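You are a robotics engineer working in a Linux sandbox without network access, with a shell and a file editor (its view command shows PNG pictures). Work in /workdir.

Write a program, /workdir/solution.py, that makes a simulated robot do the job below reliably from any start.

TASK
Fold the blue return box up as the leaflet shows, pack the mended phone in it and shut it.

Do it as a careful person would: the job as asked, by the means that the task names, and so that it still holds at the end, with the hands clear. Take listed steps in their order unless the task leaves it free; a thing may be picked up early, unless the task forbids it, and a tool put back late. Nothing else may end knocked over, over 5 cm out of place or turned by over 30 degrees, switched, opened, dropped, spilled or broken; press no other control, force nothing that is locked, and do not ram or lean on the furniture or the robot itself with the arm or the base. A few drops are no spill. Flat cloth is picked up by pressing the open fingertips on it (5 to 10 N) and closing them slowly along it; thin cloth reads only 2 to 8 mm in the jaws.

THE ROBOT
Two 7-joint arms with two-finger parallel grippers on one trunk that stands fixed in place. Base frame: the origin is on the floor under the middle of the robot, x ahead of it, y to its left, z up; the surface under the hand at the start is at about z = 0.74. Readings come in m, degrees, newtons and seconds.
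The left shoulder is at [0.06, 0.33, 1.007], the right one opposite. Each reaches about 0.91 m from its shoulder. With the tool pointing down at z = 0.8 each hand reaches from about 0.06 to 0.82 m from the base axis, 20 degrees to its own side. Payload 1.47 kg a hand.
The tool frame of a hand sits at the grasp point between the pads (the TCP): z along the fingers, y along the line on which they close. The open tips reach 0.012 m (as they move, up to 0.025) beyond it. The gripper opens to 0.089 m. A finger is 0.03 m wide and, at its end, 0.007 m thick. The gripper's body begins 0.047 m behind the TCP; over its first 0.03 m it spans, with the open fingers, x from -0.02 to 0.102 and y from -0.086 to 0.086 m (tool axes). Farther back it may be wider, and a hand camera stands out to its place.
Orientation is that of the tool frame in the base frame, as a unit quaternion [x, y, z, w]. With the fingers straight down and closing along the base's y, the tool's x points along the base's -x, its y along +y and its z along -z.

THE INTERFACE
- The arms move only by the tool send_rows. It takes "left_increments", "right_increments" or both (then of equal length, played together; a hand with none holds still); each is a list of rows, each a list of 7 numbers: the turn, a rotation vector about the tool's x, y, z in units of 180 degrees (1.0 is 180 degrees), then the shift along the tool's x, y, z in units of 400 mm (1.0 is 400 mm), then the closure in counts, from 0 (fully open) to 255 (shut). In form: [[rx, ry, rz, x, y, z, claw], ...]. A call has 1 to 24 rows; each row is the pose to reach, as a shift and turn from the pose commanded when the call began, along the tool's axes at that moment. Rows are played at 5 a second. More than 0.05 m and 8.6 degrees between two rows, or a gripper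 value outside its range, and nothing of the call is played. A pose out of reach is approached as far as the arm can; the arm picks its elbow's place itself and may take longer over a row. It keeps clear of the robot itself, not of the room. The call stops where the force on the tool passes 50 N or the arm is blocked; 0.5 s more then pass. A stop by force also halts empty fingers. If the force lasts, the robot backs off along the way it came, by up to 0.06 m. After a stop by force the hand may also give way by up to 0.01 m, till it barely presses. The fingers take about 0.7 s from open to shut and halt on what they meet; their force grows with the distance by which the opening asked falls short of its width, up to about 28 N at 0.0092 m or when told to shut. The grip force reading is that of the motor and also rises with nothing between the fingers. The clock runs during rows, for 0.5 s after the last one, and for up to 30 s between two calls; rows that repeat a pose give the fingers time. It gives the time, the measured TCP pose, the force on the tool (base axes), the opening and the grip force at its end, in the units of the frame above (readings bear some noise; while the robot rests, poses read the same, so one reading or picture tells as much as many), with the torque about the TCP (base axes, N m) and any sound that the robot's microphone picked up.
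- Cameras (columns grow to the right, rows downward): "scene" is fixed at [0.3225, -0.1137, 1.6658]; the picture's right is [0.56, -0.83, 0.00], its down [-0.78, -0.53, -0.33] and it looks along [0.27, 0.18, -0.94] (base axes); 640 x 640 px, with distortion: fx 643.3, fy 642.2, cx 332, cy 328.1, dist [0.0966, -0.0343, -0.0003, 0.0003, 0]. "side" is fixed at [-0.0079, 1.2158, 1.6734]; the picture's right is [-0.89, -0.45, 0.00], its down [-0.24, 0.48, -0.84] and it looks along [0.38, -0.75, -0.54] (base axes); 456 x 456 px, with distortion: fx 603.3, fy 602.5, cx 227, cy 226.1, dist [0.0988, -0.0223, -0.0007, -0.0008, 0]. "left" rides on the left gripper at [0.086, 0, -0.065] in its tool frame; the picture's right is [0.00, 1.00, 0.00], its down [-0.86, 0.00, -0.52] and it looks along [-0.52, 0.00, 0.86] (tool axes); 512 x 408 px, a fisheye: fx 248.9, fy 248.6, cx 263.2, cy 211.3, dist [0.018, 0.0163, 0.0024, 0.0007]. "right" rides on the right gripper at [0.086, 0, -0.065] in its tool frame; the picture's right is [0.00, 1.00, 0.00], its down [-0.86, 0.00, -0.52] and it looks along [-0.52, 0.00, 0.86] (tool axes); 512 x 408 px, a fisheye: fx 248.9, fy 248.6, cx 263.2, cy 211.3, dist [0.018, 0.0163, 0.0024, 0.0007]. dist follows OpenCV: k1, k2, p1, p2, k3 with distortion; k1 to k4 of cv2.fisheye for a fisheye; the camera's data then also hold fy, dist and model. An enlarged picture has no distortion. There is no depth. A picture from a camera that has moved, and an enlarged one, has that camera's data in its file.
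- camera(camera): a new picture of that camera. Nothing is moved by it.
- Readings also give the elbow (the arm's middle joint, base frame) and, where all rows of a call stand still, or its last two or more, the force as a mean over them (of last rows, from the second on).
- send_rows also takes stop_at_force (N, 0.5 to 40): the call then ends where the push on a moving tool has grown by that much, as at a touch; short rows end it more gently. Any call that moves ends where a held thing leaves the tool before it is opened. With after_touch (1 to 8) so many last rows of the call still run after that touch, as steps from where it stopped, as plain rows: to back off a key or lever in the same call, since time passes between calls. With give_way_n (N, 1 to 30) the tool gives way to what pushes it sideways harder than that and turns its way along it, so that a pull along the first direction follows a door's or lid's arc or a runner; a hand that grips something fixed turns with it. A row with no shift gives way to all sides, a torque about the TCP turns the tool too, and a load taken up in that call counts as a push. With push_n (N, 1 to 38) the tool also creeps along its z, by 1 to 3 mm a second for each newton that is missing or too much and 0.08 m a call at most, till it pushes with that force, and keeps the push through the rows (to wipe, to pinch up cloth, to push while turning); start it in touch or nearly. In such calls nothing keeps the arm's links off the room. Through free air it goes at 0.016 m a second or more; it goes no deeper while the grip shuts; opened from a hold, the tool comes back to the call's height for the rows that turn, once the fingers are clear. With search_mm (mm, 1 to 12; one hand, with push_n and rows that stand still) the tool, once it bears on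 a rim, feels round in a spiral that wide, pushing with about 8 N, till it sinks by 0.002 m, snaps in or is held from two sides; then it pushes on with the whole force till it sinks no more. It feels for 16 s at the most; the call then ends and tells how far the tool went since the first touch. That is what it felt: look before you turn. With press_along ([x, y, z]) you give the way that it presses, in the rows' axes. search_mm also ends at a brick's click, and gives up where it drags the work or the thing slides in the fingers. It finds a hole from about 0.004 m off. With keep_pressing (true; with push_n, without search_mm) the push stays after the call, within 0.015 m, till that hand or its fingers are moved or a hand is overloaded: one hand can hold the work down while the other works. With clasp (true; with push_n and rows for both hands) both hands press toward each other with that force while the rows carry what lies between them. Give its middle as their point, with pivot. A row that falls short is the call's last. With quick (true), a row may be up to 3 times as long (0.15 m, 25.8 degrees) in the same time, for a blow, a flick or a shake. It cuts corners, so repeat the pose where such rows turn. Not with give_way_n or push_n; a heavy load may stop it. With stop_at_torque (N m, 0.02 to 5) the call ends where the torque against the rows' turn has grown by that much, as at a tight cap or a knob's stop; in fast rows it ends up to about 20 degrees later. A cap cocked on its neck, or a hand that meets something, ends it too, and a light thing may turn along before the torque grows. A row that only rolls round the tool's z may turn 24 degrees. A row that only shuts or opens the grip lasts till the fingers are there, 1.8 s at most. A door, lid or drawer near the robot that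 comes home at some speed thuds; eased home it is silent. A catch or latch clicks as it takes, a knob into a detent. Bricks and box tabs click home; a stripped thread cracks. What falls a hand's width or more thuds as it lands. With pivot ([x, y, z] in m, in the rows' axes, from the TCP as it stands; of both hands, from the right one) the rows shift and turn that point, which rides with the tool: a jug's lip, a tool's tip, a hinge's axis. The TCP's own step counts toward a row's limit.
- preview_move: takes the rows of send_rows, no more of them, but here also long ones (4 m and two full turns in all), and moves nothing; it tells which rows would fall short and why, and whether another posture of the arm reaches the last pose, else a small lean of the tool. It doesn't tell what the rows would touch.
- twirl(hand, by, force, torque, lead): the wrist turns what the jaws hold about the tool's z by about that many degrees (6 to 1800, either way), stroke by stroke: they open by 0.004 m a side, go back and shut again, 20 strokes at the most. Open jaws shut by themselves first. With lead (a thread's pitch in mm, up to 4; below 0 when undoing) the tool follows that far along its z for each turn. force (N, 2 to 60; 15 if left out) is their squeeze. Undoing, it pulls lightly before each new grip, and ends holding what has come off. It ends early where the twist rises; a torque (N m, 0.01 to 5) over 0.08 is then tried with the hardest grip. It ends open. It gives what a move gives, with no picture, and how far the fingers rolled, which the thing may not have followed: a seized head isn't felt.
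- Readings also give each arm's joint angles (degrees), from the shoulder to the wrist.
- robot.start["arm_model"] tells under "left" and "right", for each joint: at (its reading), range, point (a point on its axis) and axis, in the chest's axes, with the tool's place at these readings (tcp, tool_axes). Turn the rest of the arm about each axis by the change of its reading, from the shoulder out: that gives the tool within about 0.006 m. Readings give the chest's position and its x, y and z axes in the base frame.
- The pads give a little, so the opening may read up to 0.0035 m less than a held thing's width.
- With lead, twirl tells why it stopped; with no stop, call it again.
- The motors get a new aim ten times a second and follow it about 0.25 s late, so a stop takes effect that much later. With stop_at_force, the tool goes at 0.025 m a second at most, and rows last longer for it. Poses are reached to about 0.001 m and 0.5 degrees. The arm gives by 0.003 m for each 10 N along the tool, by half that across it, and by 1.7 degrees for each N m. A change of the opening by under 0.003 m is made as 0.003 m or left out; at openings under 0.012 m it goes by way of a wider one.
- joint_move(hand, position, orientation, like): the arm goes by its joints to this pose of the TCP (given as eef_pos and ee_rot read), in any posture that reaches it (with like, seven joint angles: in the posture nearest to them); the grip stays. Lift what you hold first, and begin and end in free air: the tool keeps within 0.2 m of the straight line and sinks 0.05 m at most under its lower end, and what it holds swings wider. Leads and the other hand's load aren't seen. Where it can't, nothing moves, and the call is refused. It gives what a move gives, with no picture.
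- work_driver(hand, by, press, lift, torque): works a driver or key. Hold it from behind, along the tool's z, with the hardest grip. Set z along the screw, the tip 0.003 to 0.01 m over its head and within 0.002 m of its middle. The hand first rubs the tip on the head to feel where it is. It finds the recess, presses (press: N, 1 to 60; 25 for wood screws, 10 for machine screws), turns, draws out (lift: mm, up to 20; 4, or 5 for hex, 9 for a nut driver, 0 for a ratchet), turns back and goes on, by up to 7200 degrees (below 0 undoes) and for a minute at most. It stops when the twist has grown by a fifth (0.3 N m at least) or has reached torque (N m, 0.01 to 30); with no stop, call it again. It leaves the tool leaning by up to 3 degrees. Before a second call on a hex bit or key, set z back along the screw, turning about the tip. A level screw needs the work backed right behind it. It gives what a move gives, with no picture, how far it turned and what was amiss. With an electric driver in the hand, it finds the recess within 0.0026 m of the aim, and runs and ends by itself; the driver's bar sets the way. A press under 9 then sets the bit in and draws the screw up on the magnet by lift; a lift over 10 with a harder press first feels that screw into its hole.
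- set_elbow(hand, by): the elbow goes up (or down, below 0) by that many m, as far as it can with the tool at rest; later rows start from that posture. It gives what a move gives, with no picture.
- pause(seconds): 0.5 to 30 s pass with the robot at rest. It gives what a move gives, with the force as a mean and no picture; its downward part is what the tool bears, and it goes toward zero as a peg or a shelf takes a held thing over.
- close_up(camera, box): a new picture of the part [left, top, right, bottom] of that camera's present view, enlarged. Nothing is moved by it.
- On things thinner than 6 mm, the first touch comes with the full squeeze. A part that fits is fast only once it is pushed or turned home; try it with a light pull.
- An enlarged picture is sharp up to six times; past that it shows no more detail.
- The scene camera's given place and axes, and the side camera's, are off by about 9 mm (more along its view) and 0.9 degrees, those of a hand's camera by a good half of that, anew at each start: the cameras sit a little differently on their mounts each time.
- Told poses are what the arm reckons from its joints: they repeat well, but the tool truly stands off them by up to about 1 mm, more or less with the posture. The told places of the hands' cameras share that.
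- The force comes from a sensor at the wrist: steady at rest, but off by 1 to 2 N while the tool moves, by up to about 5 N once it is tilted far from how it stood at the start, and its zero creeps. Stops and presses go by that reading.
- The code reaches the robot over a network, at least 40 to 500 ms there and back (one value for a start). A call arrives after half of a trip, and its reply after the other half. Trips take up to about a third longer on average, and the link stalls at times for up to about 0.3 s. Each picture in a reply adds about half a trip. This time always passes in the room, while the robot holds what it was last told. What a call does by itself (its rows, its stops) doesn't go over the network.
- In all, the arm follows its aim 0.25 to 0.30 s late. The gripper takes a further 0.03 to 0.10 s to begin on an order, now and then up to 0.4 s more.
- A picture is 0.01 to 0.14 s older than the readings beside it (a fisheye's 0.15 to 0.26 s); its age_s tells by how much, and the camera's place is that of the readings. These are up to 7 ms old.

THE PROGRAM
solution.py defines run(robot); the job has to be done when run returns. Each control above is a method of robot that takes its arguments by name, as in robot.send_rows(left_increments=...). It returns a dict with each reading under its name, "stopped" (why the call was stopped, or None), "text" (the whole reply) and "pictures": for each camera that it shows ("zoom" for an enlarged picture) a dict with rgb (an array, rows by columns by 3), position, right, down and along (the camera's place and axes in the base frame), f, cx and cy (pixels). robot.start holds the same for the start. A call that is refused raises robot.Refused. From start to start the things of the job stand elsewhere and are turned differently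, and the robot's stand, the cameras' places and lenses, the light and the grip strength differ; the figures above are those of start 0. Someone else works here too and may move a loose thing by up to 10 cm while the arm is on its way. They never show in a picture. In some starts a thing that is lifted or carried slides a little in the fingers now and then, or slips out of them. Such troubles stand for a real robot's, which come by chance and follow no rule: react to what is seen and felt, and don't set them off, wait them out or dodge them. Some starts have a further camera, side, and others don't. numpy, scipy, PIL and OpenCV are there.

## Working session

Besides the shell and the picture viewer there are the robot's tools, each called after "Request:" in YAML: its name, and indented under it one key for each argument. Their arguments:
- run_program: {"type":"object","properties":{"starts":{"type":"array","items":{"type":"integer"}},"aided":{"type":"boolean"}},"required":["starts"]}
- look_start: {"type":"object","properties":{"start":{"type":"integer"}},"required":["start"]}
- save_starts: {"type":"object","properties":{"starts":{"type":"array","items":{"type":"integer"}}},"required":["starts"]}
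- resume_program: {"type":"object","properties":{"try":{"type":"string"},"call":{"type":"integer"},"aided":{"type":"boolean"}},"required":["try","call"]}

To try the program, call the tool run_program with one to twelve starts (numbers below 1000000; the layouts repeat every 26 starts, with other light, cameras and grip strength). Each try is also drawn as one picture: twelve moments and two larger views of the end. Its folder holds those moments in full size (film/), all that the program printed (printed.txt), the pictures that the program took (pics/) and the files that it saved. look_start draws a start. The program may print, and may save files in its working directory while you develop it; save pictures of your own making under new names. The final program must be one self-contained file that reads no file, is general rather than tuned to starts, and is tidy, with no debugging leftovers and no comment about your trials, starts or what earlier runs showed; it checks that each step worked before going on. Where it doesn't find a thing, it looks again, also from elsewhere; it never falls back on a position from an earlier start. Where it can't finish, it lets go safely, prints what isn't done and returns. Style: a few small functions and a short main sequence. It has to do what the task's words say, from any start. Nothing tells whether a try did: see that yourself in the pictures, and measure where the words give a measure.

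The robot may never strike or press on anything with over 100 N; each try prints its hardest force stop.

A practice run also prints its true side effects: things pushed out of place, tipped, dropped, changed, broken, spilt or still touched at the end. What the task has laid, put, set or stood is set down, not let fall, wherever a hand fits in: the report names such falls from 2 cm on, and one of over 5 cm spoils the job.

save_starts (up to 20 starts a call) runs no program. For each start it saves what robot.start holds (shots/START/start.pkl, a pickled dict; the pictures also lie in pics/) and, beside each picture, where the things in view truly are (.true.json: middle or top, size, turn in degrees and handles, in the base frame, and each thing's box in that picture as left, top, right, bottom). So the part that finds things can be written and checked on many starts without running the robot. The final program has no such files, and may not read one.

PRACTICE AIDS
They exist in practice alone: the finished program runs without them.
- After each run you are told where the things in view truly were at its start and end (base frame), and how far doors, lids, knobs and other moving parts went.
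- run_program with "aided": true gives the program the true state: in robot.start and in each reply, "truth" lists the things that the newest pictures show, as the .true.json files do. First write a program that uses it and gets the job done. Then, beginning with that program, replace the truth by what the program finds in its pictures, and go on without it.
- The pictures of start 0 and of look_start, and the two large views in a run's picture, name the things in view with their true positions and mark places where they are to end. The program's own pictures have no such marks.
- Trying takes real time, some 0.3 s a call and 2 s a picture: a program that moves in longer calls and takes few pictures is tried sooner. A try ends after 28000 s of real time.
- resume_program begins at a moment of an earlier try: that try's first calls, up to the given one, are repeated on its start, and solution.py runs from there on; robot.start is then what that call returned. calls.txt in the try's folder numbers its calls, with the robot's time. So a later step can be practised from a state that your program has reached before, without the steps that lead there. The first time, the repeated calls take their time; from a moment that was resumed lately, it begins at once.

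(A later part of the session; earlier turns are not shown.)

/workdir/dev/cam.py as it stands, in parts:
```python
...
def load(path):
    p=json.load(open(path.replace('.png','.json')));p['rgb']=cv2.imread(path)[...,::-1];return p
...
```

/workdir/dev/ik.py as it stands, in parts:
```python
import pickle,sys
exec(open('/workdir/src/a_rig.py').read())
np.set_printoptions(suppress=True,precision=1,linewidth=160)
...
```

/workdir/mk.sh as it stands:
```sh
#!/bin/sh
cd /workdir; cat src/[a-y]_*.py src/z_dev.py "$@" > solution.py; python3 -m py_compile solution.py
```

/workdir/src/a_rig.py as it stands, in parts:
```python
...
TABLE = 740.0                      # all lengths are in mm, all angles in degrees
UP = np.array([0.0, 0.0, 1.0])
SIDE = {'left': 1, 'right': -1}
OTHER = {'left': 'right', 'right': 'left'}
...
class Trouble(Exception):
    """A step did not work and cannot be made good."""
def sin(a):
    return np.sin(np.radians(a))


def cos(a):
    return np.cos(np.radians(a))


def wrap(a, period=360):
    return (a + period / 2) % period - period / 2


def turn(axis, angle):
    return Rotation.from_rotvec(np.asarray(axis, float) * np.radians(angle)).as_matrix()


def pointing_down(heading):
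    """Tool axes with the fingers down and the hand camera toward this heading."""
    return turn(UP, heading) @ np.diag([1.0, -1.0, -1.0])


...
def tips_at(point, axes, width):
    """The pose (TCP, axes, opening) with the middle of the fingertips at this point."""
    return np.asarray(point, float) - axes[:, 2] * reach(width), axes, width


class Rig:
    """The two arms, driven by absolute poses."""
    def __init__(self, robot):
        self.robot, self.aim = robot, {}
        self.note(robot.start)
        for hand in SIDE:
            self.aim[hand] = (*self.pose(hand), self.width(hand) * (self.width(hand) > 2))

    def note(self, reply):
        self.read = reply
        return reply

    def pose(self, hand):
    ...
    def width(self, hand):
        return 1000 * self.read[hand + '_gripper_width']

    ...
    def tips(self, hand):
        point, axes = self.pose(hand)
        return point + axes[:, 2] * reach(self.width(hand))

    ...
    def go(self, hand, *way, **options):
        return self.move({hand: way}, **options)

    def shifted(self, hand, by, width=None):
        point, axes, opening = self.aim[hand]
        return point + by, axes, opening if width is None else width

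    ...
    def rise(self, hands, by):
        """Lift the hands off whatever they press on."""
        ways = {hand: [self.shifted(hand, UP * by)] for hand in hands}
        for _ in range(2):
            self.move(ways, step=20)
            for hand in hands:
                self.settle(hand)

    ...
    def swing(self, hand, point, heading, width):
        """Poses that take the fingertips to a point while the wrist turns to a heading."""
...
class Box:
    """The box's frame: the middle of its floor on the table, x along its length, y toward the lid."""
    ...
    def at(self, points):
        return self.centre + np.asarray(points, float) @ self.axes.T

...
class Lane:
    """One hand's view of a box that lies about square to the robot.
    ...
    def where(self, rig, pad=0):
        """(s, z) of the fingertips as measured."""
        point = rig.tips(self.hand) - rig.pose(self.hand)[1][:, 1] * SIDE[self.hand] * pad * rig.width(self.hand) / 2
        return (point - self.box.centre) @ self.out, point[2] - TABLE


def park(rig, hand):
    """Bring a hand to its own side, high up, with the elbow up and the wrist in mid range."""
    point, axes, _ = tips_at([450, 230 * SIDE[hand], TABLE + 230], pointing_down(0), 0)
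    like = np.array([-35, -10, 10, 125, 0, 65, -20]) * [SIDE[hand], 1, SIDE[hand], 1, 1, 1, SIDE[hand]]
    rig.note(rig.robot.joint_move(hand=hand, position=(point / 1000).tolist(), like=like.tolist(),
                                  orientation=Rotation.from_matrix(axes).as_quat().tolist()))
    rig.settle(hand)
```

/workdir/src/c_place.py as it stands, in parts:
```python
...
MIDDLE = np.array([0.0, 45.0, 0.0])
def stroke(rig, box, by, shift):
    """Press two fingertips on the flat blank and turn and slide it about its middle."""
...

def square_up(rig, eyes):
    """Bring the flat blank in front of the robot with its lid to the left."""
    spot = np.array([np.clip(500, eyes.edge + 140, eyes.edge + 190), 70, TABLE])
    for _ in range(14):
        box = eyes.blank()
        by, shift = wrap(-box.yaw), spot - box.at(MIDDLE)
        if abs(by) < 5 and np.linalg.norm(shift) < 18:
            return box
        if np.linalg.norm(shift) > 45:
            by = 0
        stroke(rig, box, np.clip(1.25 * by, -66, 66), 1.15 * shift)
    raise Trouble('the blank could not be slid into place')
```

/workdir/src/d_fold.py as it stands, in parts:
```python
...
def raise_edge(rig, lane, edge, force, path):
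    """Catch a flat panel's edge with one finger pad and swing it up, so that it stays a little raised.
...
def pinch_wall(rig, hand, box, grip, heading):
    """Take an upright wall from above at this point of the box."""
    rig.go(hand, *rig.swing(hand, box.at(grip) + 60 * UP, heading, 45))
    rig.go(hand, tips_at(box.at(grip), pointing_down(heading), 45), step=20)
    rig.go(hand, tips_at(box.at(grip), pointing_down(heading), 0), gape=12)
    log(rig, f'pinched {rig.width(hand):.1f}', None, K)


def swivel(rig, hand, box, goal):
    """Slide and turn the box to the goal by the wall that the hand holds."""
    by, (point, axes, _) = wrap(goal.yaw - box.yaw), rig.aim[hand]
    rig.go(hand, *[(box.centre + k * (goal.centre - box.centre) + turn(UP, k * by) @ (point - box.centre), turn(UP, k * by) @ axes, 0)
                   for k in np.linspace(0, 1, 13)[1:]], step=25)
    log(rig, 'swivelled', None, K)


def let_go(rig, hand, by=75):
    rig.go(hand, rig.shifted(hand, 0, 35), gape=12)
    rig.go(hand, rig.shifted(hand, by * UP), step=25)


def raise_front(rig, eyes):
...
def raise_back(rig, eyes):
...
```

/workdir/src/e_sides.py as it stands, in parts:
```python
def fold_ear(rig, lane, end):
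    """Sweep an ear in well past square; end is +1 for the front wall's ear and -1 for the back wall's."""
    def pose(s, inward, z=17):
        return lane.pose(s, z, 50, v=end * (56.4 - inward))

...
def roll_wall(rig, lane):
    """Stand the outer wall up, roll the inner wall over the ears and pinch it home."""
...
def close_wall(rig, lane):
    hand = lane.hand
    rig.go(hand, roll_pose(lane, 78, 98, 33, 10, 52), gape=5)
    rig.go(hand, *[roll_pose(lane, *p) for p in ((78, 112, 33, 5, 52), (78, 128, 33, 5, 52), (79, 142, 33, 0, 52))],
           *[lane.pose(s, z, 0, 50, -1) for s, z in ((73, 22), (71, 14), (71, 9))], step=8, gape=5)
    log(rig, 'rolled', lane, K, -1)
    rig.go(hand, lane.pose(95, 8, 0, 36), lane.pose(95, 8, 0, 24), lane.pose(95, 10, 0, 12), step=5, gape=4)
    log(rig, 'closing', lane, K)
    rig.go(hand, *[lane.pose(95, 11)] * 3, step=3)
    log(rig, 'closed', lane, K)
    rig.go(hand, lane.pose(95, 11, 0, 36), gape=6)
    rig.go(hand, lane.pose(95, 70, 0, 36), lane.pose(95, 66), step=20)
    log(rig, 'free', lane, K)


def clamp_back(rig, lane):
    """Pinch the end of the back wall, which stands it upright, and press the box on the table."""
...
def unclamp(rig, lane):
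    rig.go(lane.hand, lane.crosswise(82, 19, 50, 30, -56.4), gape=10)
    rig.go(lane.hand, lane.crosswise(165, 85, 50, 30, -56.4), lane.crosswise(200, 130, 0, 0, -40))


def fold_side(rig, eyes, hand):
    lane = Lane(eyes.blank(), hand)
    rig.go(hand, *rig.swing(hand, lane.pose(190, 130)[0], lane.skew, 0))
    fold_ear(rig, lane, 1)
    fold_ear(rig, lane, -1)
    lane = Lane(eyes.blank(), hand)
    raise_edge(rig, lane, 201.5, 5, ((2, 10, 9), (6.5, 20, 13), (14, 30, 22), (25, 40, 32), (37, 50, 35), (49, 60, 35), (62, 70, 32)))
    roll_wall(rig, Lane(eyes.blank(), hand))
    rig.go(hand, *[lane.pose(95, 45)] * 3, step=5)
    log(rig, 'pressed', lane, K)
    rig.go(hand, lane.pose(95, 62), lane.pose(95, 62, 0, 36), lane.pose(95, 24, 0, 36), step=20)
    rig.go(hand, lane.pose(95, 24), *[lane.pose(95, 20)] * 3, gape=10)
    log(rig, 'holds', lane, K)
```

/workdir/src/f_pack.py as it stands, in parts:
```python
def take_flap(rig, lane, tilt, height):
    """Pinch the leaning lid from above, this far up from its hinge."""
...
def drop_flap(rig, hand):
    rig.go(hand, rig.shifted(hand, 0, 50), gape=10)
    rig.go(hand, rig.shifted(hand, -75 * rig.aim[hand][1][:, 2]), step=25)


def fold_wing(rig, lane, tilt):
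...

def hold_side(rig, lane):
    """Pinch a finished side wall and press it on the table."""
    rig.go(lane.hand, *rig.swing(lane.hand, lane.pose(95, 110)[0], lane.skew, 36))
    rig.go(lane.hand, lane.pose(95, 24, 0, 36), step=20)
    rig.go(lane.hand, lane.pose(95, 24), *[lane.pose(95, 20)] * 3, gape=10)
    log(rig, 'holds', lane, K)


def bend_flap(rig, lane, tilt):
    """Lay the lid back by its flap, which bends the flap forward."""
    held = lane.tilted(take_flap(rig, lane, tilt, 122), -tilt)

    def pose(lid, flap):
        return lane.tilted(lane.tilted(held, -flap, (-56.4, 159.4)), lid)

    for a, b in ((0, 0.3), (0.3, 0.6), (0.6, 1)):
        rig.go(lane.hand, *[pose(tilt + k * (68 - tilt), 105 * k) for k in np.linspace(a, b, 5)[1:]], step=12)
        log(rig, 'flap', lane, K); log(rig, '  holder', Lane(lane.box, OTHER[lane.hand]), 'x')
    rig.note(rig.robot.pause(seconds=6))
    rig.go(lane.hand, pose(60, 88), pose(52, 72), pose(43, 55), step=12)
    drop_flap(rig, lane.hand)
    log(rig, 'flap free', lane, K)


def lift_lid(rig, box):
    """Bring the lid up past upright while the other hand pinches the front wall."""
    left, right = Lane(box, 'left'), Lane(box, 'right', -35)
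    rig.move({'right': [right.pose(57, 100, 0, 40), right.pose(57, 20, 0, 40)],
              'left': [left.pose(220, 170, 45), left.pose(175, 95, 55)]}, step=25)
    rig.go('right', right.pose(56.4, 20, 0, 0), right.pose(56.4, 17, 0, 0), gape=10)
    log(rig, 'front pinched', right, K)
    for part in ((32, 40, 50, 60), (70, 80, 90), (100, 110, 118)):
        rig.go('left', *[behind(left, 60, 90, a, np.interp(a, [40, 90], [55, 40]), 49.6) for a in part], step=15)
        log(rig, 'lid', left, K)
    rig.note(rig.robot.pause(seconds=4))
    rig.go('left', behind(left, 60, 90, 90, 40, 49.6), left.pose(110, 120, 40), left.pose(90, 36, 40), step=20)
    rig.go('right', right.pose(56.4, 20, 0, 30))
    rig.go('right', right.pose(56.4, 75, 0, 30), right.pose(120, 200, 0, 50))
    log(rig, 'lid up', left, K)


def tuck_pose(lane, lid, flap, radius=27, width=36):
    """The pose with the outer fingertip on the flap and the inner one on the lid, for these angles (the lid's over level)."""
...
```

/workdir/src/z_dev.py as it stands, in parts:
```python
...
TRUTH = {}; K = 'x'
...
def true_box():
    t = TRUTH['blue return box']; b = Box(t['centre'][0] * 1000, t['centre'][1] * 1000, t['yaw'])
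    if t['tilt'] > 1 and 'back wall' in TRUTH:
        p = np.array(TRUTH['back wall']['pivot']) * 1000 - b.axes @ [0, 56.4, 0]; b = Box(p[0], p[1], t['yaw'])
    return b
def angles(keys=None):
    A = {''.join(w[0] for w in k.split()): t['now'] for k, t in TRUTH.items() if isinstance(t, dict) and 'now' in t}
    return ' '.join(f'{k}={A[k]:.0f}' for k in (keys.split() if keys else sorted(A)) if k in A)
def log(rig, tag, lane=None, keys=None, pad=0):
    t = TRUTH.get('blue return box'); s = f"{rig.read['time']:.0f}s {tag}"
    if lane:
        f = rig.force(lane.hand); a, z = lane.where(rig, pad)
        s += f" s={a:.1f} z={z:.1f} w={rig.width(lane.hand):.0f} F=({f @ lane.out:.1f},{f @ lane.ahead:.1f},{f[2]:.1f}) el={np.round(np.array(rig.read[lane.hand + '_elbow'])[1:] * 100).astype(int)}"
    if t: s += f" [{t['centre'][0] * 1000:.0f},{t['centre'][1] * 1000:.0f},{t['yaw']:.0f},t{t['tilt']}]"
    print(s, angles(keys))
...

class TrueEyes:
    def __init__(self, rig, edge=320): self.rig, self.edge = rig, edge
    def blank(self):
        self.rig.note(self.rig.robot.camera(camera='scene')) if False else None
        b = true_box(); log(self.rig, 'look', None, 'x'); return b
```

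```bash
cd /workdir; cat dev/cam.py; python3 - <<'E'
import json,numpy as np
for n in range(26):
    T=json.load(open(f'shots/{n}/pics/000_scene.true.json'))
    if isinstance(T,dict): T=T.get('things',T)
    D={t['name']:t for t in T}
    b=D.get('blue return box'); p=D.get('mended phone')
    import pickle; S=pickle.load(open(f'shots/{n}/start.pkl','rb'))
    s=f"{n:2d} "
    if b: s+=f"box {b['centre'][0]*1000:.0f},{b['centre'][1]*1000:.0f},{b['yaw']:.0f} "
    if p:
        c=np.array(p['centre'])*1000; s+=f"phone {c[0]:.0f},{c[1]:.0f},{p['yaw']:.0f} sz {np.round(np.array(p['size'])*1000)} r={np.hypot(c[0]-60,c[1]+330):.0f} "
    s+=str([k for k in D if 'return box' not in k and k!='mended phone'])+str(list(S['pictures']))
    print(s)
E
```

```text
import numpy as np, cv2, json
def project(pic, P):
    P=np.asarray(P,float); d=P-np.asarray(pic['position'])
    X=d@np.asarray(pic['right']);Y=d@np.asarray(pic['down']);Z=d@np.asarray(pic['along'])
    f=pic['f'];fy=pic.get('fy',f);k=pic.get('dist')
    if pic.get('model')=='fisheye':
        r=np.hypot(X,Y);t=np.arctan2(r,Z);t2=t*t
        s=t*(1+t2*(k[0]+t2*(k[1]+t2*(k[2]+t2*k[3]))))/np.maximum(r,1e-9);x=X*s;y=Y*s
    else:
        x=X/Z;y=Y/Z
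        if k is not None:
            r2=x*x+y*y;s=1+r2*(k[0]+r2*(k[1]+r2*k[4]))
            x,y=x*s+2*k[2]*x*y+k[3]*(r2+2*x*x),y*s+k[2]*(r2+2*y*y)+2*k[3]*x*y
    return np.stack([f*x+pic['cx'],fy*y+pic['cy']],-1)
def load(path):
    p=json.load(open(path.replace('.png','.json')));p['rgb']=cv2.imread(path)[...,::-1];return p
def ortho(pic,c,yaw,xr,yr,res,z=0.743):
    xs=np.arange(xr[0],xr[1],res);ys=np.arange(yr[1],yr[0],-res)
    X,Y=np.meshgrid(xs,ys);a=np.radians(yaw)
    P=np.stack([c[0]+X*np.cos(a)-Y*np.sin(a),c[1]+X*np.sin(a)+Y*np.cos(a),np.full_like(X,z)],-1)
    uv=project(pic,P).astype(np.float32)
    return cv2.remap(np.ascontiguousarray(pic['rgb']),uv[...,0],uv[...,1],cv2.INTER_CUBIC)
 0 box 636,31,55 phone 594,-205,69 sz [ 50. 118.  17.] r=548 []['scene', 'right', 'left', 'side']
 1 box 574,24,-54 phone 724,-212,-66 sz [ 50. 118.  17.] r=674 []['scene', 'right', 'left', 'side']
 2 box 541,148,-156 phone 435,-172,141 sz [ 50. 118.  17.] r=407 []['scene', 'right', 'left', 'side']
 3 box 583,0,-69 phone 668,-271,66 sz [ 50. 118.  17.] r=611 []['scene', 'right', 'left', 'side']
 4 box 599,82,142 phone 625,-248,25 sz [ 50. 118.  17.] r=571 []['scene', 'right', 'left', 'side']
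 5 box 392,-18,-40 phone 392,-277,-53 sz [ 50. 118.  17.] r=336 []['scene', 'right', 'left', 'side']
 6 box 458,104,-96 phone 560,-242,41 sz [ 50. 118.  17.] r=508 []['scene', 'right', 'left', 'side']
 7 box 566,154,-55 phone 623,-199,-36 sz [ 50. 118.  17.] r=578 []['scene', 'right', 'left', 'side']
 8 box 581,78,7 phone 489,-203,-126 sz [ 50. 118.  17.] r=447 []['scene', 'right', 'left', 'side']
 9 box 540,83,2 phone 600,-204,-167 sz [ 50. 118.  17.] r=555 []['scene', 'right', 'left', 'side']
10 box 491,125,-66 phone 527,-160,145 sz [ 50. 118.  17.] r=497 []['scene', 'right', 'left', 'side']
11 box 450,1,-8 phone 445,-247,-170 sz [ 50. 118.  17.] r=394 []['scene', 'right', 'left', 'side']
12 box 511,-35,-45 phone 466,-258,35 sz [ 50. 118.  17.] r=412 []['scene', 'right', 'left', 'side']
13 box 531,88,-44 phone 633,-233,131 sz [ 50. 118.  17.] r=581 []['scene', 'right', 'left', 'side']
14 box 588,87,-111 phone 635,-260,120 sz [ 50. 118.  17.] r=579 []['scene', 'right', 'left', 'side']
15 box 684,20,62 phone 673,-272,119 sz [ 50. 118.  17.] r=616 []['scene', 'right', 'left', 'side']
16 box 511,-57,-39 phone 599,-307,-75 sz [ 50. 118.  17.] r=539 []['scene', 'right', 'left', 'side']
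17 box 548,87,-11 phone 434,-169,-131 sz [ 50. 118.  17.] r=407 []['scene', 'right', 'left', 'side']
18 box 489,-18,134 phone 581,-238,122 sz [ 50. 118.  17.] r=529 []['scene', 'right', 'left', 'side']
19 box 439,-15,-131 phone 414,-251,-118 sz [ 50. 118.  17.] r=363 []['scene', 'right', 'left', 'side']
20 box 543,37,-41 phone 661,-206,-165 sz [ 50. 118.  17.] r=614 []['scene', 'right', 'left', 'side']
21 box 535,-18,-117 phone 637,-375,88 sz [ 50. 118.  17.] r=579 []['scene', 'right', 'left', 'side']
22 box 564,123,18 phone 773,-120,179 sz [ 50. 118.  17.] r=743 []['scene', 'right', 'left', 'side']
23 box 554,25,-71 phone 696,-209,-135 sz [ 50. 118.  17.] r=647 []['scene', 'right', 'left', 'side']
24 box 528,17,-8 phone 418,-157,157 sz [ 50. 118.  17.] r=398 []['scene', 'right', 'left', 'side']
25 box 570,-19,-18 phone 674,-218,122 sz [ 50. 118.  17.] r=624 []['scene', 'right', 'left', 'side']
```

View /workdir/dev/all0.png

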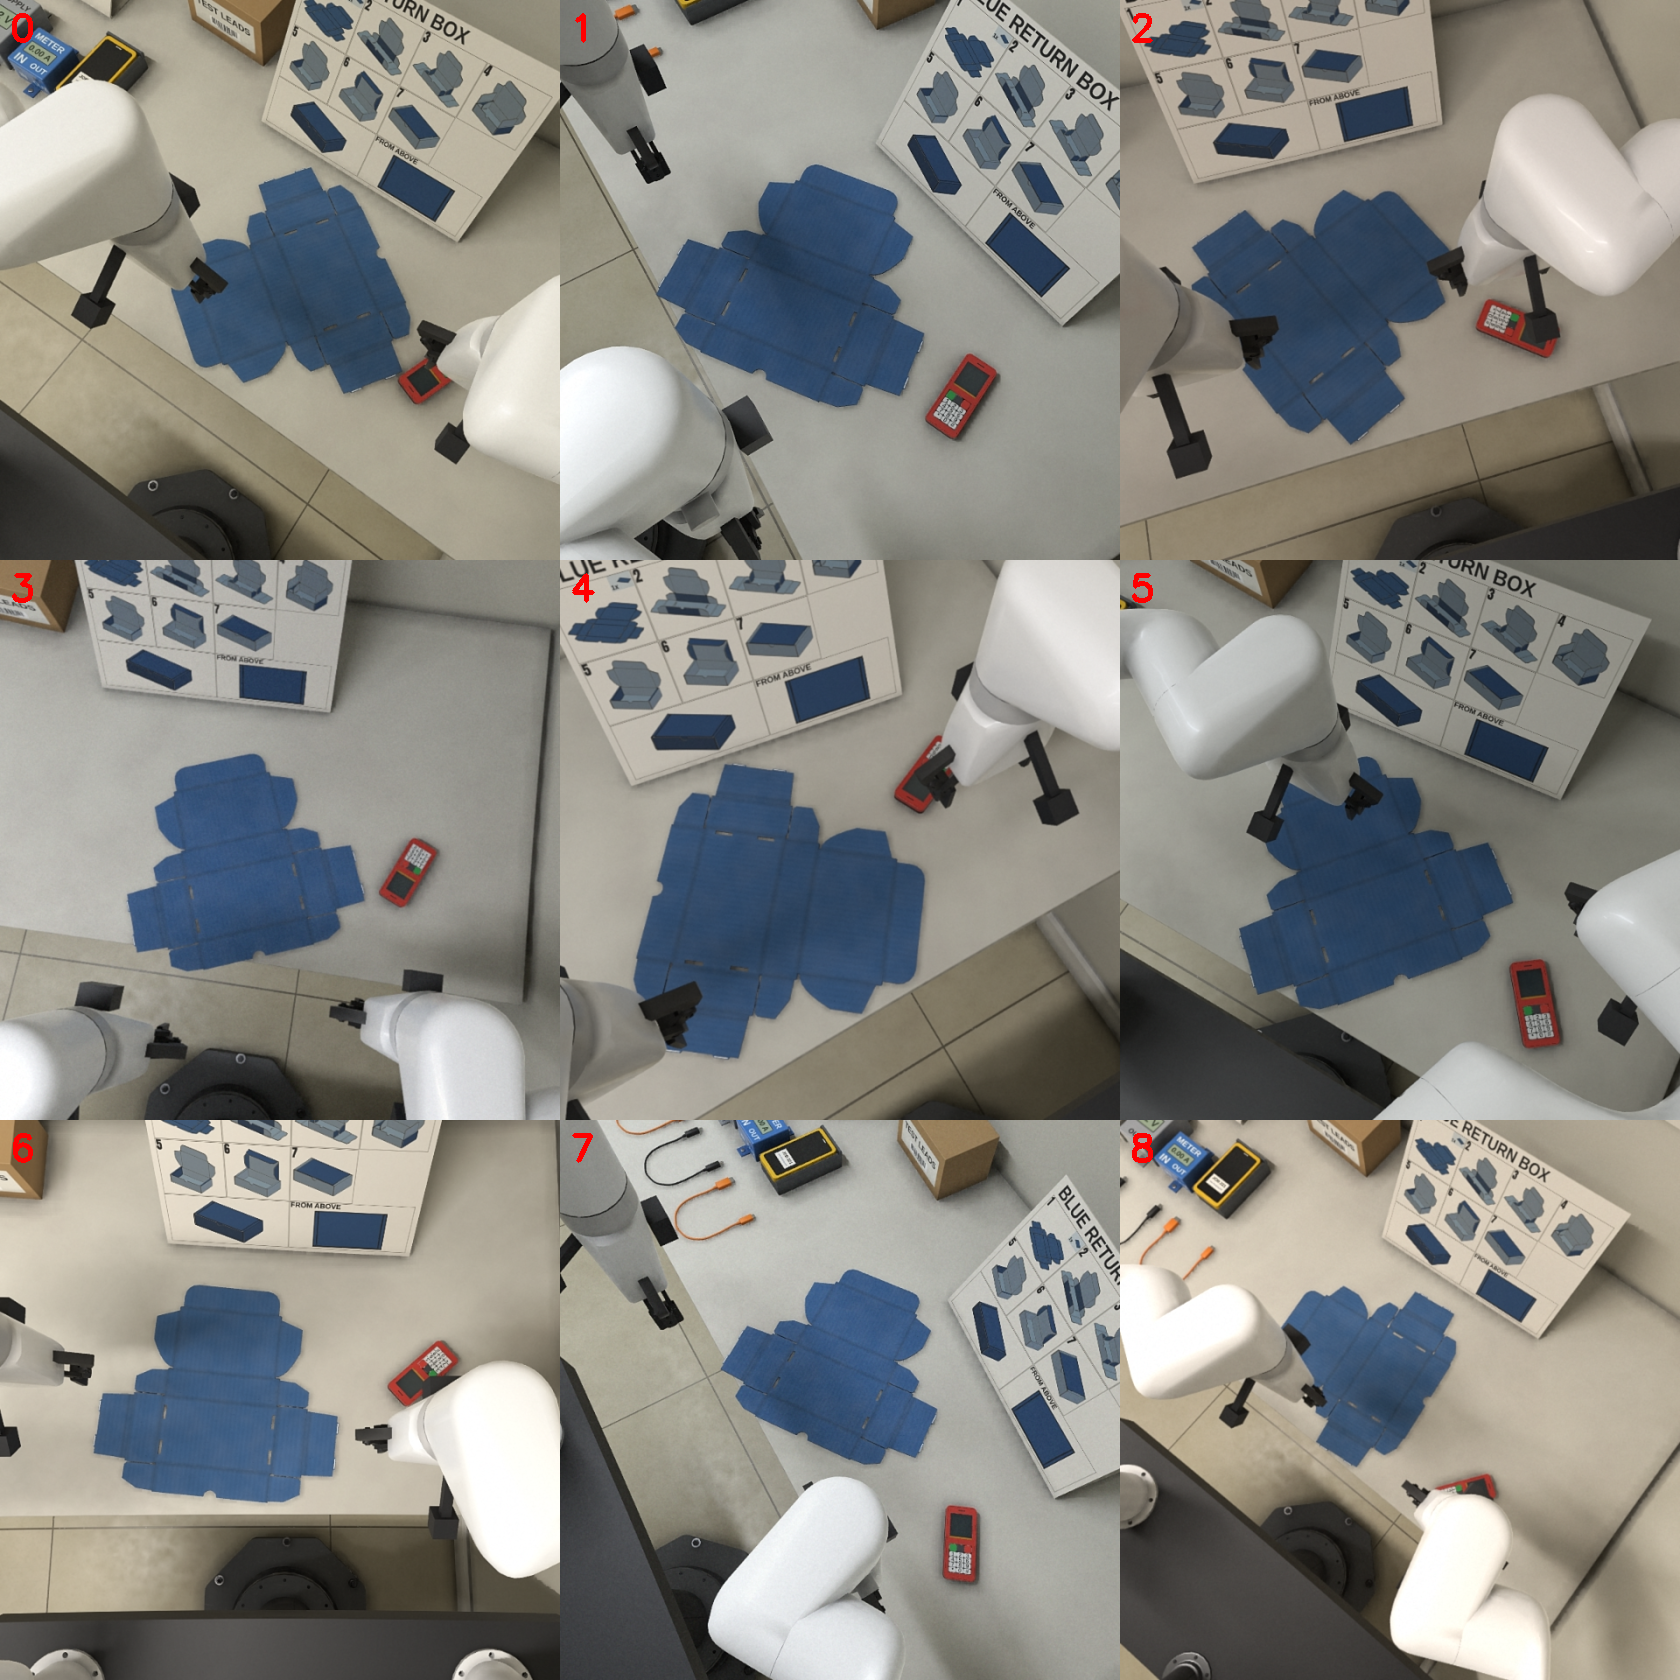

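```bash
cd /workdir; cat runs/047_start6/printed.txt | cut -c1-170 | grep -v "^{" | tail -22; echo; cat runs/048_start6/printed.txt | grep -E "^[0-9]+s" | cut -c1-170
```

```text
525s backstop s=63.3 z=35.7 w=0 F=(0.4,0.7,0.0) el=[ 30 126] [492,2,0,t0] fw=90 bw=91 l=4 tf=40 llw=88 rlw=89
529s tuck 80 55 s=-15.9 z=173.5 w=50 F=(-0.7,-0.5,0.3) el=[-26 128] [492,2,0,t0] fw=90 bw=91 l=10 tf=49 llw=88 rlw=89
531s tuck 75 65 s=-3.7 z=163.8 w=50 F=(0.3,-0.4,1.5) el=[-27 129] [492,2,0,t0] fw=90 bw=91 l=15 tf=60 llw=88 rlw=89
532s tuck 70 75 s=7.4 z=152.5 w=50 F=(0.1,-0.9,1.9) el=[-28 129] [492,2,0,t0] fw=90 bw=91 l=21 tf=71 llw=88 rlw=89
533s tuck 62 86 s=19.4 z=137.0 w=50 F=(1.5,-1.0,3.0) el=[-29 129] [492,2,0,t0] fw=90 bw=91 l=29 tf=85 llw=88 rlw=89
535s tuck 55 95 s=27.7 z=123.5 w=50 F=(1.3,-1.1,2.7) el=[-30 129] [492,5,-1,t0] fw=90 bw=91 l=37 tf=89 llw=88 rlw=89
536s tuck 48 103 s=34.0 z=110.5 w=51 F=(2.6,-0.1,3.3) el=[-30 129] [492,5,-1,t0] fw=90 bw=91 l=42 tf=96 llw=88 rlw=89
537s tuck 42 110 s=37.2 z=98.6 w=52 F=(2.2,-0.3,2.8) el=[-30 129] [492,5,-1,t0] fw=90 bw=91 l=43 tf=100 llw=88 rlw=89
538s tuck 36 114 s=39.6 z=87.9 w=52 F=(2.1,0.8,2.7) el=[-30 129] [492,5,-1,t0] fw=90 bw=91 l=44 tf=98 llw=88 rlw=89
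540s tuck 30 117 s=40.7 z=77.4 w=51 F=(1.8,0.1,2.6) el=[-30 129] [492,5,-1,t0] fw=90 bw=91 l=47 tf=101 llw=88 rlw=89

525s backstop s=62.4 z=36.2 w=0 F=(0.7,0.7,0.3) el=[ 30 126] [492,2,0,t0] fw=90 bw=91 l=4 tf=40 llw=88 rlw=89
529s tuck 80 55 s=-16.9 z=169.9 w=36 F=(-0.4,-0.4,1.0) el=[-25 128] [492,2,0,t0] fw=90 bw=91 l=10 tf=51 llw=88 rlw=89
531s tuck 70 75 s=4.2 z=152.0 w=36 F=(-0.2,-0.8,1.5) el=[-26 128] [492,2,0,t0] fw=90 bw=91 l=20 tf=72 llw=88 rlw=89
532s tuck 62 88 s=17.0 z=136.8 w=36 F=(0.8,-1.1,2.9) el=[-26 128] [492,4,0,t0] fw=90 bw=91 l=30 tf=83 llw=88 rlw=89
533s tuck 55 98 s=24.9 z=123.4 w=36 F=(2.2,-0.3,4.1) el=[-26 128] [492,5,0,t0] fw=90 bw=91 l=37 tf=93 llw=88 rlw=89
534s tuck 48 106 s=31.3 z=110.5 w=36 F=(3.2,-2.4,4.6) el=[-27 128] [493,5,0,t0] fw=90 bw=91 l=44 tf=102 llw=88 rlw=89
535s tuck 42 112 s=35.3 z=99.3 w=36 F=(4.8,-1.2,5.1) el=[-27 128] [493,5,0,t0] fw=90 bw=91 l=50 tf=107 llw=88 rlw=89
536s tuck 36 116 s=38.4 z=87.9 w=36 F=(4.8,-0.5,3.7) el=[-28 128] [493,6,-1,t0] fw=90 bw=91 l=56 tf=111 llw=88 rlw=89
538s tuck 30 118 s=41.2 z=77.6 w=36 F=(4.9,-0.7,3.5) el=[-28 129] [493,6,-1,t0] fw=90 bw=91 l=62 tf=112 llw=88 rlw=89
538s tuck 25 118 s=43.3 z=68.5 w=36 F=(5.4,-0.7,2.8) el=[-29 128] [493,6,-1,t0] fw=90 bw=91 l=67 tf=111 llw=88 rlw=89
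539s tuck 21 116 s=45.4 z=61.1 w=36 F=(4.3,-1.1,2.4) el=[-29 128] [493,6,-1,t0] fw=90 bw=91 l=71 tf=108 llw=88 rlw=89
540s tuck 18 112 s=46.9 z=56.6 w=36 F=(4.0,-0.4,2.2) el=[-30 128] [493,6,-1,t0] fw=90 bw=91 l=74 tf=104 llw=88 rlw=89
543s level s=16.5 z=71.7 w=48 F=(-0.2,-0.6,0.0) el=[-26 128] [492,3,-1,t0] fw=90 bw=91 l=73 tf=101 llw=88 rlw=89
544s press 68 s=17.1 z=68.9 w=49 F=(-1.4,-1.1,2.9) el=[-26 128] [492,3,-1,t0] fw=90 bw=91 l=75 tf=100 llw=88 rlw=89
545s press 62 s=18.4 z=62.7 w=48 F=(0.1,-1.8,3.0) el=[-26 127] [492,3,-1,t0] fw=90 bw=91 l=80 tf=98 llw=88 rlw=89
547s press 56 s=18.1 z=55.9 w=49 F=(-0.2,-1.2,2.9) el=[-26 127] [492,3,-1,t0] fw=90 bw=91 l=85 tf=94 llw=88 rlw=89
548s press 52 s=19.1 z=51.6 w=48 F=(0.1,-0.5,2.9) el=[-26 127] [492,3,-1,t0] fw=89 bw=91 l=89 tf=91 llw=88 rlw=89
549s press 49 s=19.1 z=48.6 w=48 F=(0.4,-0.5,2.5) el=[-26 127] [492,3,-1,t0] fw=89 bw=91 l=91 tf=88 llw=89 rlw=89
550s press 46 s=16.9 z=47.4 w=49 F=(-0.6,-1.5,5.5) el=[-26 127] [492,3,-1,t0] fw=89 bw=91 l=91 tf=88 llw=89 rlw=89
569s off s=19.8 z=119.7 w=48 F=(-0.2,-0.6,-0.3) el=[-28 129] [492,3,-1,t0] fw=89 bw=91 l=91 tf=88 llw=89 rlw=89
581s later s=19.7 z=119.7 w=48 F=(-0.4,-0.5,-0.2) el=[-28 129] [492,3,-1,t0] fw=89 bw=91 l=91 tf=88 llw=89 rlw=89
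```

```bash
cd /workdir; python3 - <<'E'
s=open('src/a_rig.py').read()
s=s.replace("        self.robot, self.aim = robot, {}\n","        self.robot, self.aim, self.clicks = robot, {}, 0\n")
s=s.replace("        self.read = reply\n","        self.read = reply\n        self.clicks += str(reply.get('heard')).count('click')\n")
open('src/a_rig.py','w').write(s)

s=open('src/c_place.py').read()
a=s.index("def square_up")
s=s[:a]+'''def square_up(rig, eyes, depth):
    """Bring the flat blank in front of the robot with its lid to the left."""
    spot = np.array([depth, 50, TABLE])
    for _ in range(14):
        box = eyes.box()
        by, shift = wrap(-box.yaw), spot - box.at(MIDDLE)
        if abs(by) < 5 and np.linalg.norm(shift) < 18:
            return
        if np.linalg.norm(shift) > 45:
            by = 0
        stroke(rig, box, np.clip(1.25 * by, -60, 60), 1.15 * shift)
    raise Trouble('the blank could not be slid into place')


def phone_pose(point, heading, z, width):
    """Fingertips at this height across the phone; far out the tool leans so that the arm reaches."""
    away = (point - [60, -330, 0]) * [1, 1, 0]
    distance = np.linalg.norm(away)
    lean = turn(np.cross(away / distance, UP), np.clip((distance - 680) / 4.5, 0, 20))
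    return tips_at([point[0], point[1], TABLE + z], lean @ pointing_down(heading), max(width, 50))[:2] + (width,)


def take_phone(rig, eyes):
    """Grip the phone across its middle and lift it just off the table."""
    seen = eyes.phone()
    for _ in range(6):
        point, heading = seen[0], 10 + wrap(seen[1] - 10, 180)
        rig.go('right', *rig.swing('right', rig.tips('right') * [1, 1, 0] + UP * max(rig.tips('right')[2], TABLE + 110), rig.heading('right'), 84))
        rig.go('right', phone_pose(point, heading, 110, 84), phone_pose(point, heading, 45, 84))
        seen = eyes.phone()
        if np.linalg.norm(seen[0] - point) > 10 or abs(wrap(seen[1] - heading, 180)) > 10:
            continue
        point, heading = seen[0], heading + wrap(seen[1] - heading, 180)
        rig.go('right', phone_pose(point, heading, 26, 84))
        if not rig.go('right', phone_pose(point, heading, 5, 84), stop_at_force=5):
            rig.go('right', phone_pose(point, heading, 5, 56), *[phone_pose(point, heading, 5, 30)] * 2, gape=10)
            rig.go('right', phone_pose(point, heading, 17, 30), step=8, laden=True)
            log(rig, f'phone {rig.width("right"):.1f}', Lane(Box(*point[:2], 0), 'right'), 'x')
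            if 44 < rig.width('right') < 54:
                return
        rig.go('right', rig.shifted('right', 0, 84))
        rig.rise(['right'], 90)
        seen = eyes.phone()
    raise Trouble('the phone could not be picked up')


def set_phone(rig, way, floor):
    """Carry the phone through these (point, heading, height) and set it down; tells whether it stayed in the fingers."""
    point, heading, _ = way[-1]
    lost = rig.go('right', *[phone_pose(*stop, 30) for stop in way], phone_pose(point, heading, floor + 17, 30), step=25, laden=True)
    if lost or rig.width('right') < 44:
        rig.go('right', rig.shifted('right', 0, 62))
        rig.rise(['right'], 60)
        return False
    rig.go('right', phone_pose(point, heading, floor + 2, 30), stop_at_force=2.5)
    log(rig, 'set down', Lane(Box(*point[:2], 0), 'right'), 'x')
    rig.go('right', rig.shifted('right', 0, 62), gape=10)
    rig.rise(['right'], 80)
    return True


def clear_phone(rig, eyes, depth):
    """Lay the phone to the right of the room that the blank needs."""
    for _ in range(4):
        point, heading = eyes.phone()
        if point[1] + 59 * abs(sin(heading)) + 25 * abs(cos(heading)) < -240:
            return
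        take_phone(rig, eyes)
        set_phone(rig, [(np.array([depth + 20, -295, TABLE]), 0, 17)], 0)
    raise Trouble('the phone could not be moved out of the way')
'''
open('src/c_place.py','w').write(s)

s=open('src/e_sides.py').read()
a=s.index("def fold_side")
s=s[:a]+'''def fold_side(rig, eyes, hand):
    lane, clicks = Lane(eyes.box(), hand), rig.clicks
    rig.go(hand, *rig.swing(hand, lane.pose(190, 130)[0], lane.skew, 0))
    fold_ear(rig, lane, 1)
    fold_ear(rig, lane, -1)
    lane = Lane(eyes.box(), hand)
    raise_edge(rig, lane, 201.5, 5, ((2, 10, 9), (6.5, 20, 13), (14, 30, 22), (25, 40, 32), (37, 50, 35), (49, 60, 35), (62, 70, 32)))
    roll_wall(rig, Lane(eyes.box(), hand))
    if rig.clicks < clicks + 2:
        rig.go(hand, lane.pose(95, 66), *[lane.pose(95, 45)] * 3, step=5)
        log(rig, 'pressed', lane, K)
        rig.go(hand, lane.pose(95, 66))
    if rig.clicks < clicks + 2:
        raise Trouble(f'the side wall on the {hand} did not click home')


def hold_side(rig, lane):
    """Pinch a finished side wall and press it on the table."""
    rig.go(lane.hand, *rig.swing(lane.hand, lane.pose(95, 60)[0] + 25 * UP, lane.skew, 36))
    rig.go(lane.hand, lane.pose(95, 24, 0, 36), step=20)
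    rig.go(lane.hand, lane.pose(95, 24), *[lane.pose(95, 20)] * 3, gape=10)
    log(rig, 'holds', lane, K)


def fold_sides(rig, eyes, depth):
    box = eyes.box()
    pinch_wall(rig, 'right', box, (-60, -58, 18), box.yaw)
    swivel(rig, 'right', box, Box(depth, 65, 90))
    left = Lane(eyes.box(), 'left')
    clamp_back(rig, left)
    let_go(rig, 'right', 110)
    fold_side(rig, eyes, 'right')
    hold_side(rig, Lane(eyes.box(), 'right'))
    unclamp(rig, left)
    fold_side(rig, eyes, 'left')
    let_go(rig, 'right', 110)
'''
s=s.replace("lane.pose(95, 70, 0, 36), lane.pose(95, 66), step=20)","lane.pose(95, 70, 0, 36), step=20)")
open('src/e_sides.py','w').write(s)

s=open('src/f_pack.py').read()
a=s.index("def hold_side"); b=s.index("def bend_flap")
s=s[:a]+s[b:]
s=s.replace("((32, 40, 50, 60), (70, 80, 90), (100, 110, 118))","((32, 40, 50, 60), (70, 80, 90), (100, 110, 118))")
s+='''def tuck_flap(rig, box):
    """Lower the lid with its flap curled in behind the front wall, and press it shut."""
    left, right = Lane(box, 'left'), Lane(box, 'right', -35)
    rig.go('left', left.pose(63, 36, 40), step=10)
    rig.go('right', right.pose(20, 230, 0, 36), tuck_pose(right, 88, 30), step=25)
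    for part in (((80, 55), (70, 75), (62, 88)), ((55, 98), (48, 106), (42, 112)), ((36, 116), (30, 118), (25, 118)), ((21, 116), (18, 112))):
        rig.go('right', *[tuck_pose(right, *angles) for angles in part], step=8)
        log(rig, f'tuck {part[-1]}', right, K, 1)
    s, z = right.where(rig, -1)
    rig.go('right', right.pose(s, z - 2, 0, 50, -1), gape=4, swing=5)
    rig.go('right', right.pose(s + 3, 68, 0, 50, -1), *[right.pose(s + 3, 46, 0, 50, -1)] * 3, step=4)
    log(rig, 'press', right, K, -1)
    rig.note(rig.robot.pause(seconds=15))
    rig.go('right', right.pose(s + 3, 70, 0, 50, -1), step=5)
    rig.rise(['right'], 80)
    rig.go('left', left.pose(120, 60, 40), left.pose(170, 150, 0))
    log(rig, 'shut', right, K, -1)


def fold_lid_parts(rig, eyes):
    """Bend the lid's wings and its flap, and leave the lid leaning back."""
    for hand in SIDE:
        box = eyes.box()
        take_flap(rig, Lane(box, OTHER[hand]), -box.angles['lid'], 100)
        fold_wing(rig, Lane(box, hand), -box.angles['lid'])
        drop_flap(rig, OTHER[hand])
    box = eyes.box()
    hold_side(rig, Lane(box, 'right'))
    bend_flap(rig, Lane(box, 'left'), -box.angles['lid'])
    rig.go('left', *rig.swing('left', Lane(box, 'left').pose(230, 200)[0], 0, 0))


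def pack_phone(rig, eyes, depth):
    swivel(rig, 'right', eyes.box(), Box(depth, 0, 0))
    let_go(rig, 'right', 90)
    for _ in range(4):
        take_phone(rig, eyes)
        box = eyes.box()
        if set_phone(rig, [(box.at((0, -150, 0)), box.yaw, 17), (box.at((0, -125, 0)), box.yaw, 76), (box.at((0, 0, 0)), box.yaw, 76)], 3):
            return
    raise Trouble('the phone could not be put into the box')
'''
open('src/f_pack.py','w').write(s)
for f in ('src/d_fold.py','src/e_sides.py'):
    s=open(f).read().replace('eyes.blank()','eyes.box()'); open(f,'w').write(s)

s=open('src/z_dev.py').read()
a=s.index("class TrueEyes")
s=s[:a]+'''class TrueEyes:
    def __init__(self, rig, noise=0):
        self.rig = rig; self.rng = np.random.default_rng(int(abs(rig.pose('left')[0][0]) * 1000)); self.noise = noise
        self.bias = self.rng.normal(size=3) * noise * [1, 1, 0.3]
    def box(self):
        b = true_box(); log(self.rig, 'look', None, 'x'); e = self.bias + self.rng.normal(size=3) * self.noise * [0.4, 0.4, 0.15]
        b = Box(b.centre[0] + e[0], b.centre[1] + e[1], b.yaw + e[2])
        b.angles = {k: t['now'] for k, t in TRUTH.items() if 'now' in t}
        return b
    def phone(self):
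        t = TRUTH['mended phone']
        return np.array([*(1000 * np.array(t['centre'][:2])), TABLE]), t['yaw'] + 90


def staged(robot, first=0, last=99, noise=0, aims=None):
    global K
    rig = Rig(robot); eyes = TrueEyes(rig, noise)
    for h, w in (aims or {}).items(): rig.aim[h] = (*rig.pose(h), w)
    lay = eyes.box().at(MIDDLE)[0]
    near, far = (np.clip(500, lay - 83, lay - 53), np.clip(500, lay - 83, lay + 10)) if first < 2 else (lay, lay)
    steps = [('x', lambda: [park(rig, h) for h in SIDE]), ('x', lambda: clear_phone(rig, eyes, near)), ('x', lambda: square_up(rig, eyes, near)),
             ('fw lfe', lambda: raise_front(rig, eyes)), ('fw bw l', lambda: raise_back(rig, eyes)),
             ('fw bw lfe lbe low lwt liw rfe rbe row rwt riw', lambda: fold_sides(rig, eyes, far)),
             ('l tf llw rlw', lambda: fold_lid_parts(rig, eyes)), ('l tf', lambda: pack_phone(rig, eyes, far)),
             ('l tf llw rlw', lambda: lift_lid(rig, eyes.box())), ('fw l tf llw rlw', lambda: tuck_flap(rig, eyes.box()))]
    for i, (K, step) in enumerate(steps):
        if first <= i <= last:
            try: step()
            except Trouble as e:
                print('TROUBLE', e); break
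            print(f'== {i} done {rig.read["time"]:.0f}s', angles(K))
    log(rig, 'END')
'''
open('src/z_dev.py','w').write(s)
E
cat > dev/x1.py <<'E'
def run(robot):
    staged(robot)
E
./mk.sh dev/x1.py
```

```text
(no output)
```

Request:
run_program:
  starts: [9]
  aided: true

```text
start 9: the program ran to its end; ended at 254 s after 106 calls; force stops 1, the hardest at 50 N; side effects: none; picture: runs/058_start9/film.png
truly, at the start (base frame, m): blue return box middle [0.54, 0.083, 0.741], turned 2.0 degrees; mended phone middle [0.6, -0.204, 0.748], turned -167.0 degrees; blue return box inside top [0.54, 0.087, 0.743], turned 2.0 degrees; blue return box left back ear middle [0.418, 0.157, 0.741], turned to 0.0 degrees (shut 90.0, open 0.0); blue return box left lid wing middle [0.429, 0.24, 0.741], turned to 0.0 degrees (shut 90.0, open 0.0); blue return box left front ear middle [0.424, -0.001, 0.741], turned to -0.0 degrees (shut 90.0, open 0.0); blue return box left outer wall middle [0.418, 0.078, 0.741], turned to 0.0 degrees (shut 90.0, open 0.0); blue return box left wall top middle [0.39, 0.077, 0.741], turned to 0.0 degrees (shut 90.0, open 0.0); blue return box back wall middle [0.537, 0.164, 0.741], turned to -0.0 degrees (shut 90.0, open 0.0); blue return box lid middle [0.534, 0.242, 0.741], turned to -0.0 degrees (shut 90.0, open 0.0); blue return box left inner wall middle [0.363, 0.076, 0.741], turned to 0.0 degrees (shut 90.0, open 0.0); blue return box tuck flap middle [0.531, 0.318, 0.741], turned to -0.0 degrees (shut 90.0, open 0.0); blue return box front wall middle [0.543, 0.003, 0.741], turned to 0.0 degrees (shut 90.0, open 0.0); blue return box right lid wing middle [0.638, 0.248, 0.741], turned to 0.0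 degrees (shut 90.0, open 0.0); blue return box right back ear middle [0.656, 0.167, 0.741], turned to 0.0 degrees (shut 90.0, open 0.0); blue return box right outer wall middle [0.662, 0.088, 0.741], turned to 0.0 degrees (shut 90.0, open 0.0)
truly, at the end (base frame, m): blue return box middle [0.461, 0.084, 0.741], turned 77.0 degrees; mended phone middle [0.505, -0.295, 0.748], turned -90.0 degrees; blue return box inside top [0.457, 0.085, 0.743], turned 77.0 degrees; blue return box right back ear middle [0.412, 0.217, 0.75], turned to 1.2 degrees (shut 90.0, open 0.0); blue return box right outer wall middle [0.488, 0.203, 0.742], turned to 0.5 degrees (shut 90.0, open 0.0); blue return box right wall top middle [0.494, 0.23, 0.742], turned to 0.0 degrees (shut 90.0, open 0.0); blue return box left outer wall middle [0.434, -0.036, 0.742], turned to 0.1 degrees (shut 90.0, open 0.0); blue return box back wall middle [0.384, 0.101, 0.75], turned to 21.1 degrees (shut 90.0, open 0.0); blue return box left front ear middle [0.499, -0.046, 0.764], turned to -18.5 degrees (shut 90.0, open 0.0); blue return box left wall top middle [0.428, -0.062, 0.742], turned to -0.0 degrees (shut 90.0, open 0.0); blue return box right inner wall middle [0.5, 0.256, 0.742], turned to 0.0 degrees (shut 90.0, open 0.0); blue return box right front ear middle [0.553, 0.184, 0.764], turned to -23.2 degrees (shut 90.0, open 0.0); blue return box left inner wall middle [0.423, -0.088, 0.742], turned to -0.0 degrees (shut 90.0, open 0.0); blue return box left back ear middle [0.359, -0.016, 0.75], turned to 0.2 degrees (shut 90.0, open 0.0); blue return box front wall middle [0.518, 0.071, 0.765], turned to 86.5 degrees (shut 90.0, open 0.0); blue return box right lid wing middle [0.333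, 0.219, 0.779], turned to 0.2 degrees (shut 90.0, open 0.0)
truly, parts that move: blue return box left back ear turns from 90 (shut) to 0 (open) degrees: 0 at the start, 0 to 0.3 on the way, 0.2 at the end; blue return box left lid wing turns from 90 (shut) to 0 (open) degrees: 0 at the start, 0 to 0.4 on the way, 0.4 at the end; blue return box left front ear turns from 90 (shut) to 0 (open) degrees: -0 at the start, -44.5 to 0.1 on the way, -18.5 at the end; blue return box left outer wall turns from 90 (shut) to 0 (open) degrees: 0 at the start, 0 to 1.5 on the way, 0.1 at the end; blue return box left wall top turns from 90 (shut) to 0 (open) degrees: 0 at the start, 0 to 0 on the way, -0 at the end; blue return box back wall turns from 90 (shut) to 0 (open) degrees: -0 at the start, -0.1 to 88.8 on the way, 21.1 at the end; blue return box lid turns from 90 (shut) to 0 (open) degrees: -0 at the start, -0.8 to 11.2 on the way, -0.8 at the end; blue return box left inner wall turns from 90 (shut) to 0 (open) degrees: 0 at the start, 0 to 0 on the way, -0 at the end
] [461,71,77,t0] fw=86 bw=20 lfe=-18 lbe=0 low=0 lwt=-0 liw=-0 rfe=-23 rbe=1 row=0 rwt=0 riw=0
209s look [461,71,77,t0] 
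214s table -1.0 s=209.3 z=0.6 w=45 F=(1.0,-1.0,3.5) el=[-30 128] [461,71,77,t0] fw=86 bw=20 lfe=-18 lbe=0 low=0 lwt=-0 liw=-0 rfe=-23 rbe=1 row=0 rwt=0 riw=0
216s edge 199.0 s=200.8 z=0.8 w=46 F=(3.8,-0.9,6.0) el=[-30 128] [461,71,77,t0] fw=86 bw=20 lfe=-18 lbe=0 low=0 lwt=-0 liw=-0 rfe=-23 rbe=1 row=0 rwt=0 riw=0
217s edge 196.8 s=197.6 z=1.0 w=46 F=(3.0,-0.2,3.8) el=[-29 128] [461,72,77,t0] fw=86 bw=21 lfe=-18 lbe=0 low=0 lwt=-0 liw=-0 rfe=-23 rbe=1 row=0 rwt=0 riw=0
219s edge 194.4 s=195.8 z=0.8 w=46 F=(3.0,-0.3,4.0) el=[-30 128] [461,74,77,t0] fw=86 bw=21 lfe=-18 lbe=0 low=0 lwt=-0 liw=-0 rfe=-23 rbe=1 row=0 rwt=0 riw=0
220s edge 192.0 s=192.7 z=0.7 w=45 F=(2.7,-0.8,3.9) el=[-29 128] [461,77,77,t0] fw=86 bw=21 lfe=-18 lbe=0 low=0 lwt=-0 liw=-0 rfe=-23 rbe=1 row=0 rwt=0 riw=0
221s edge 189.4 s=190.3 z=0.9 w=46 F=(3.0,-0.7,4.2) el=[-29 128] [461,80,77,t0] fw=86 bw=21 lfe=-18 lbe=0 low=0 lwt=-0 liw=-0 rfe=-23 rbe=1 row=0 rwt=0 riw=0
223s edge 187.0 s=188.2 z=1.0 w=46 F=(2.8,-0.4,4.2) el=[-29 128] [461,82,77,t0] fw=86 bw=21 lfe=-18 lbe=0 low=0 lwt=-0 liw=-0 rfe=-23 rbe=1 row=0 rwt=0 riw=0
227s lifted s=122.1 z=71.2 w=45 F=(0.8,-1.1,1.6) el=[-32 129] [461,84,77,t0] fw=86 bw=21 lfe=-18 lbe=0 low=0 lwt=-0 liw=-0 rfe=-23 rbe=1 row=0 rwt=0 riw=0
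229s look [461,84,77,t0] 
236s up s=74.4 z=64.5 w=0 F=(0.3,-0.7,0.8) el=[-28 128] [461,84,77,t0] fw=86 bw=21 lfe=-18 lbe=0 low=0 lwt=-0 liw=-0 rfe=-23 rbe=1 row=0 rwt=0 riw=0
241s rolled s=69.8 z=9.7 w=52 F=(0.7,0.3,-0.1) el=[-26 125] [461,84,77,t0] fw=86 bw=21 lfe=-18 lbe=0 low=0 lwt=-0 liw=-0 rfe=-23 rbe=1 row=0 rwt=0 riw=0
244s closing s=95.5 z=10.2 w=12 F=(0.7,0.2,0.3) el=[-26 125] [461,84,77,t0] fw=86 bw=21 lfe=-18 lbe=0 low=0 lwt=-0 liw=-0 rfe=-23 rbe=1 row=0 rwt=0 riw=0
246s closed s=95.4 z=11.6 w=0 F=(0.5,0.2,0.0) el=[-26 125] [461,84,77,t0] fw=86 bw=21 lfe=-18 lbe=0 low=0 lwt=-0 liw=-0 rfe=-23 rbe=1 row=0 rwt=0 riw=0
250s free s=95.3 z=70.2 w=36 F=(0.5,0.3,-0.1) el=[-27 127] [461,84,77,t0] fw=86 bw=21 lfe=-18 lbe=0 low=0 lwt=-0 liw=-0 rfe=-23 rbe=1 row=0 rwt=0 riw=0
253s pressed s=95.3 z=45.3 w=0 F=(0.7,0.3,0.2) el=[-27 127] [461,84,77,t0] fw=86 bw=21 lfe=-18 lbe=0 low=0 lwt=-0 liw=-0 rfe=-23 rbe=1 row=0 rwt=0 riw=0
TROUBLE the side wall on the right did not click home
254s END [461,84,77,t0] bw=21 fw=86 l=-1 lbe=0 lfe=-18 liw=-0 llw=0 low=0 lwt=-0 rbe=1 rfe=-23 riw=0 rlw=0 row=0 rwt=0 tf=-0
```

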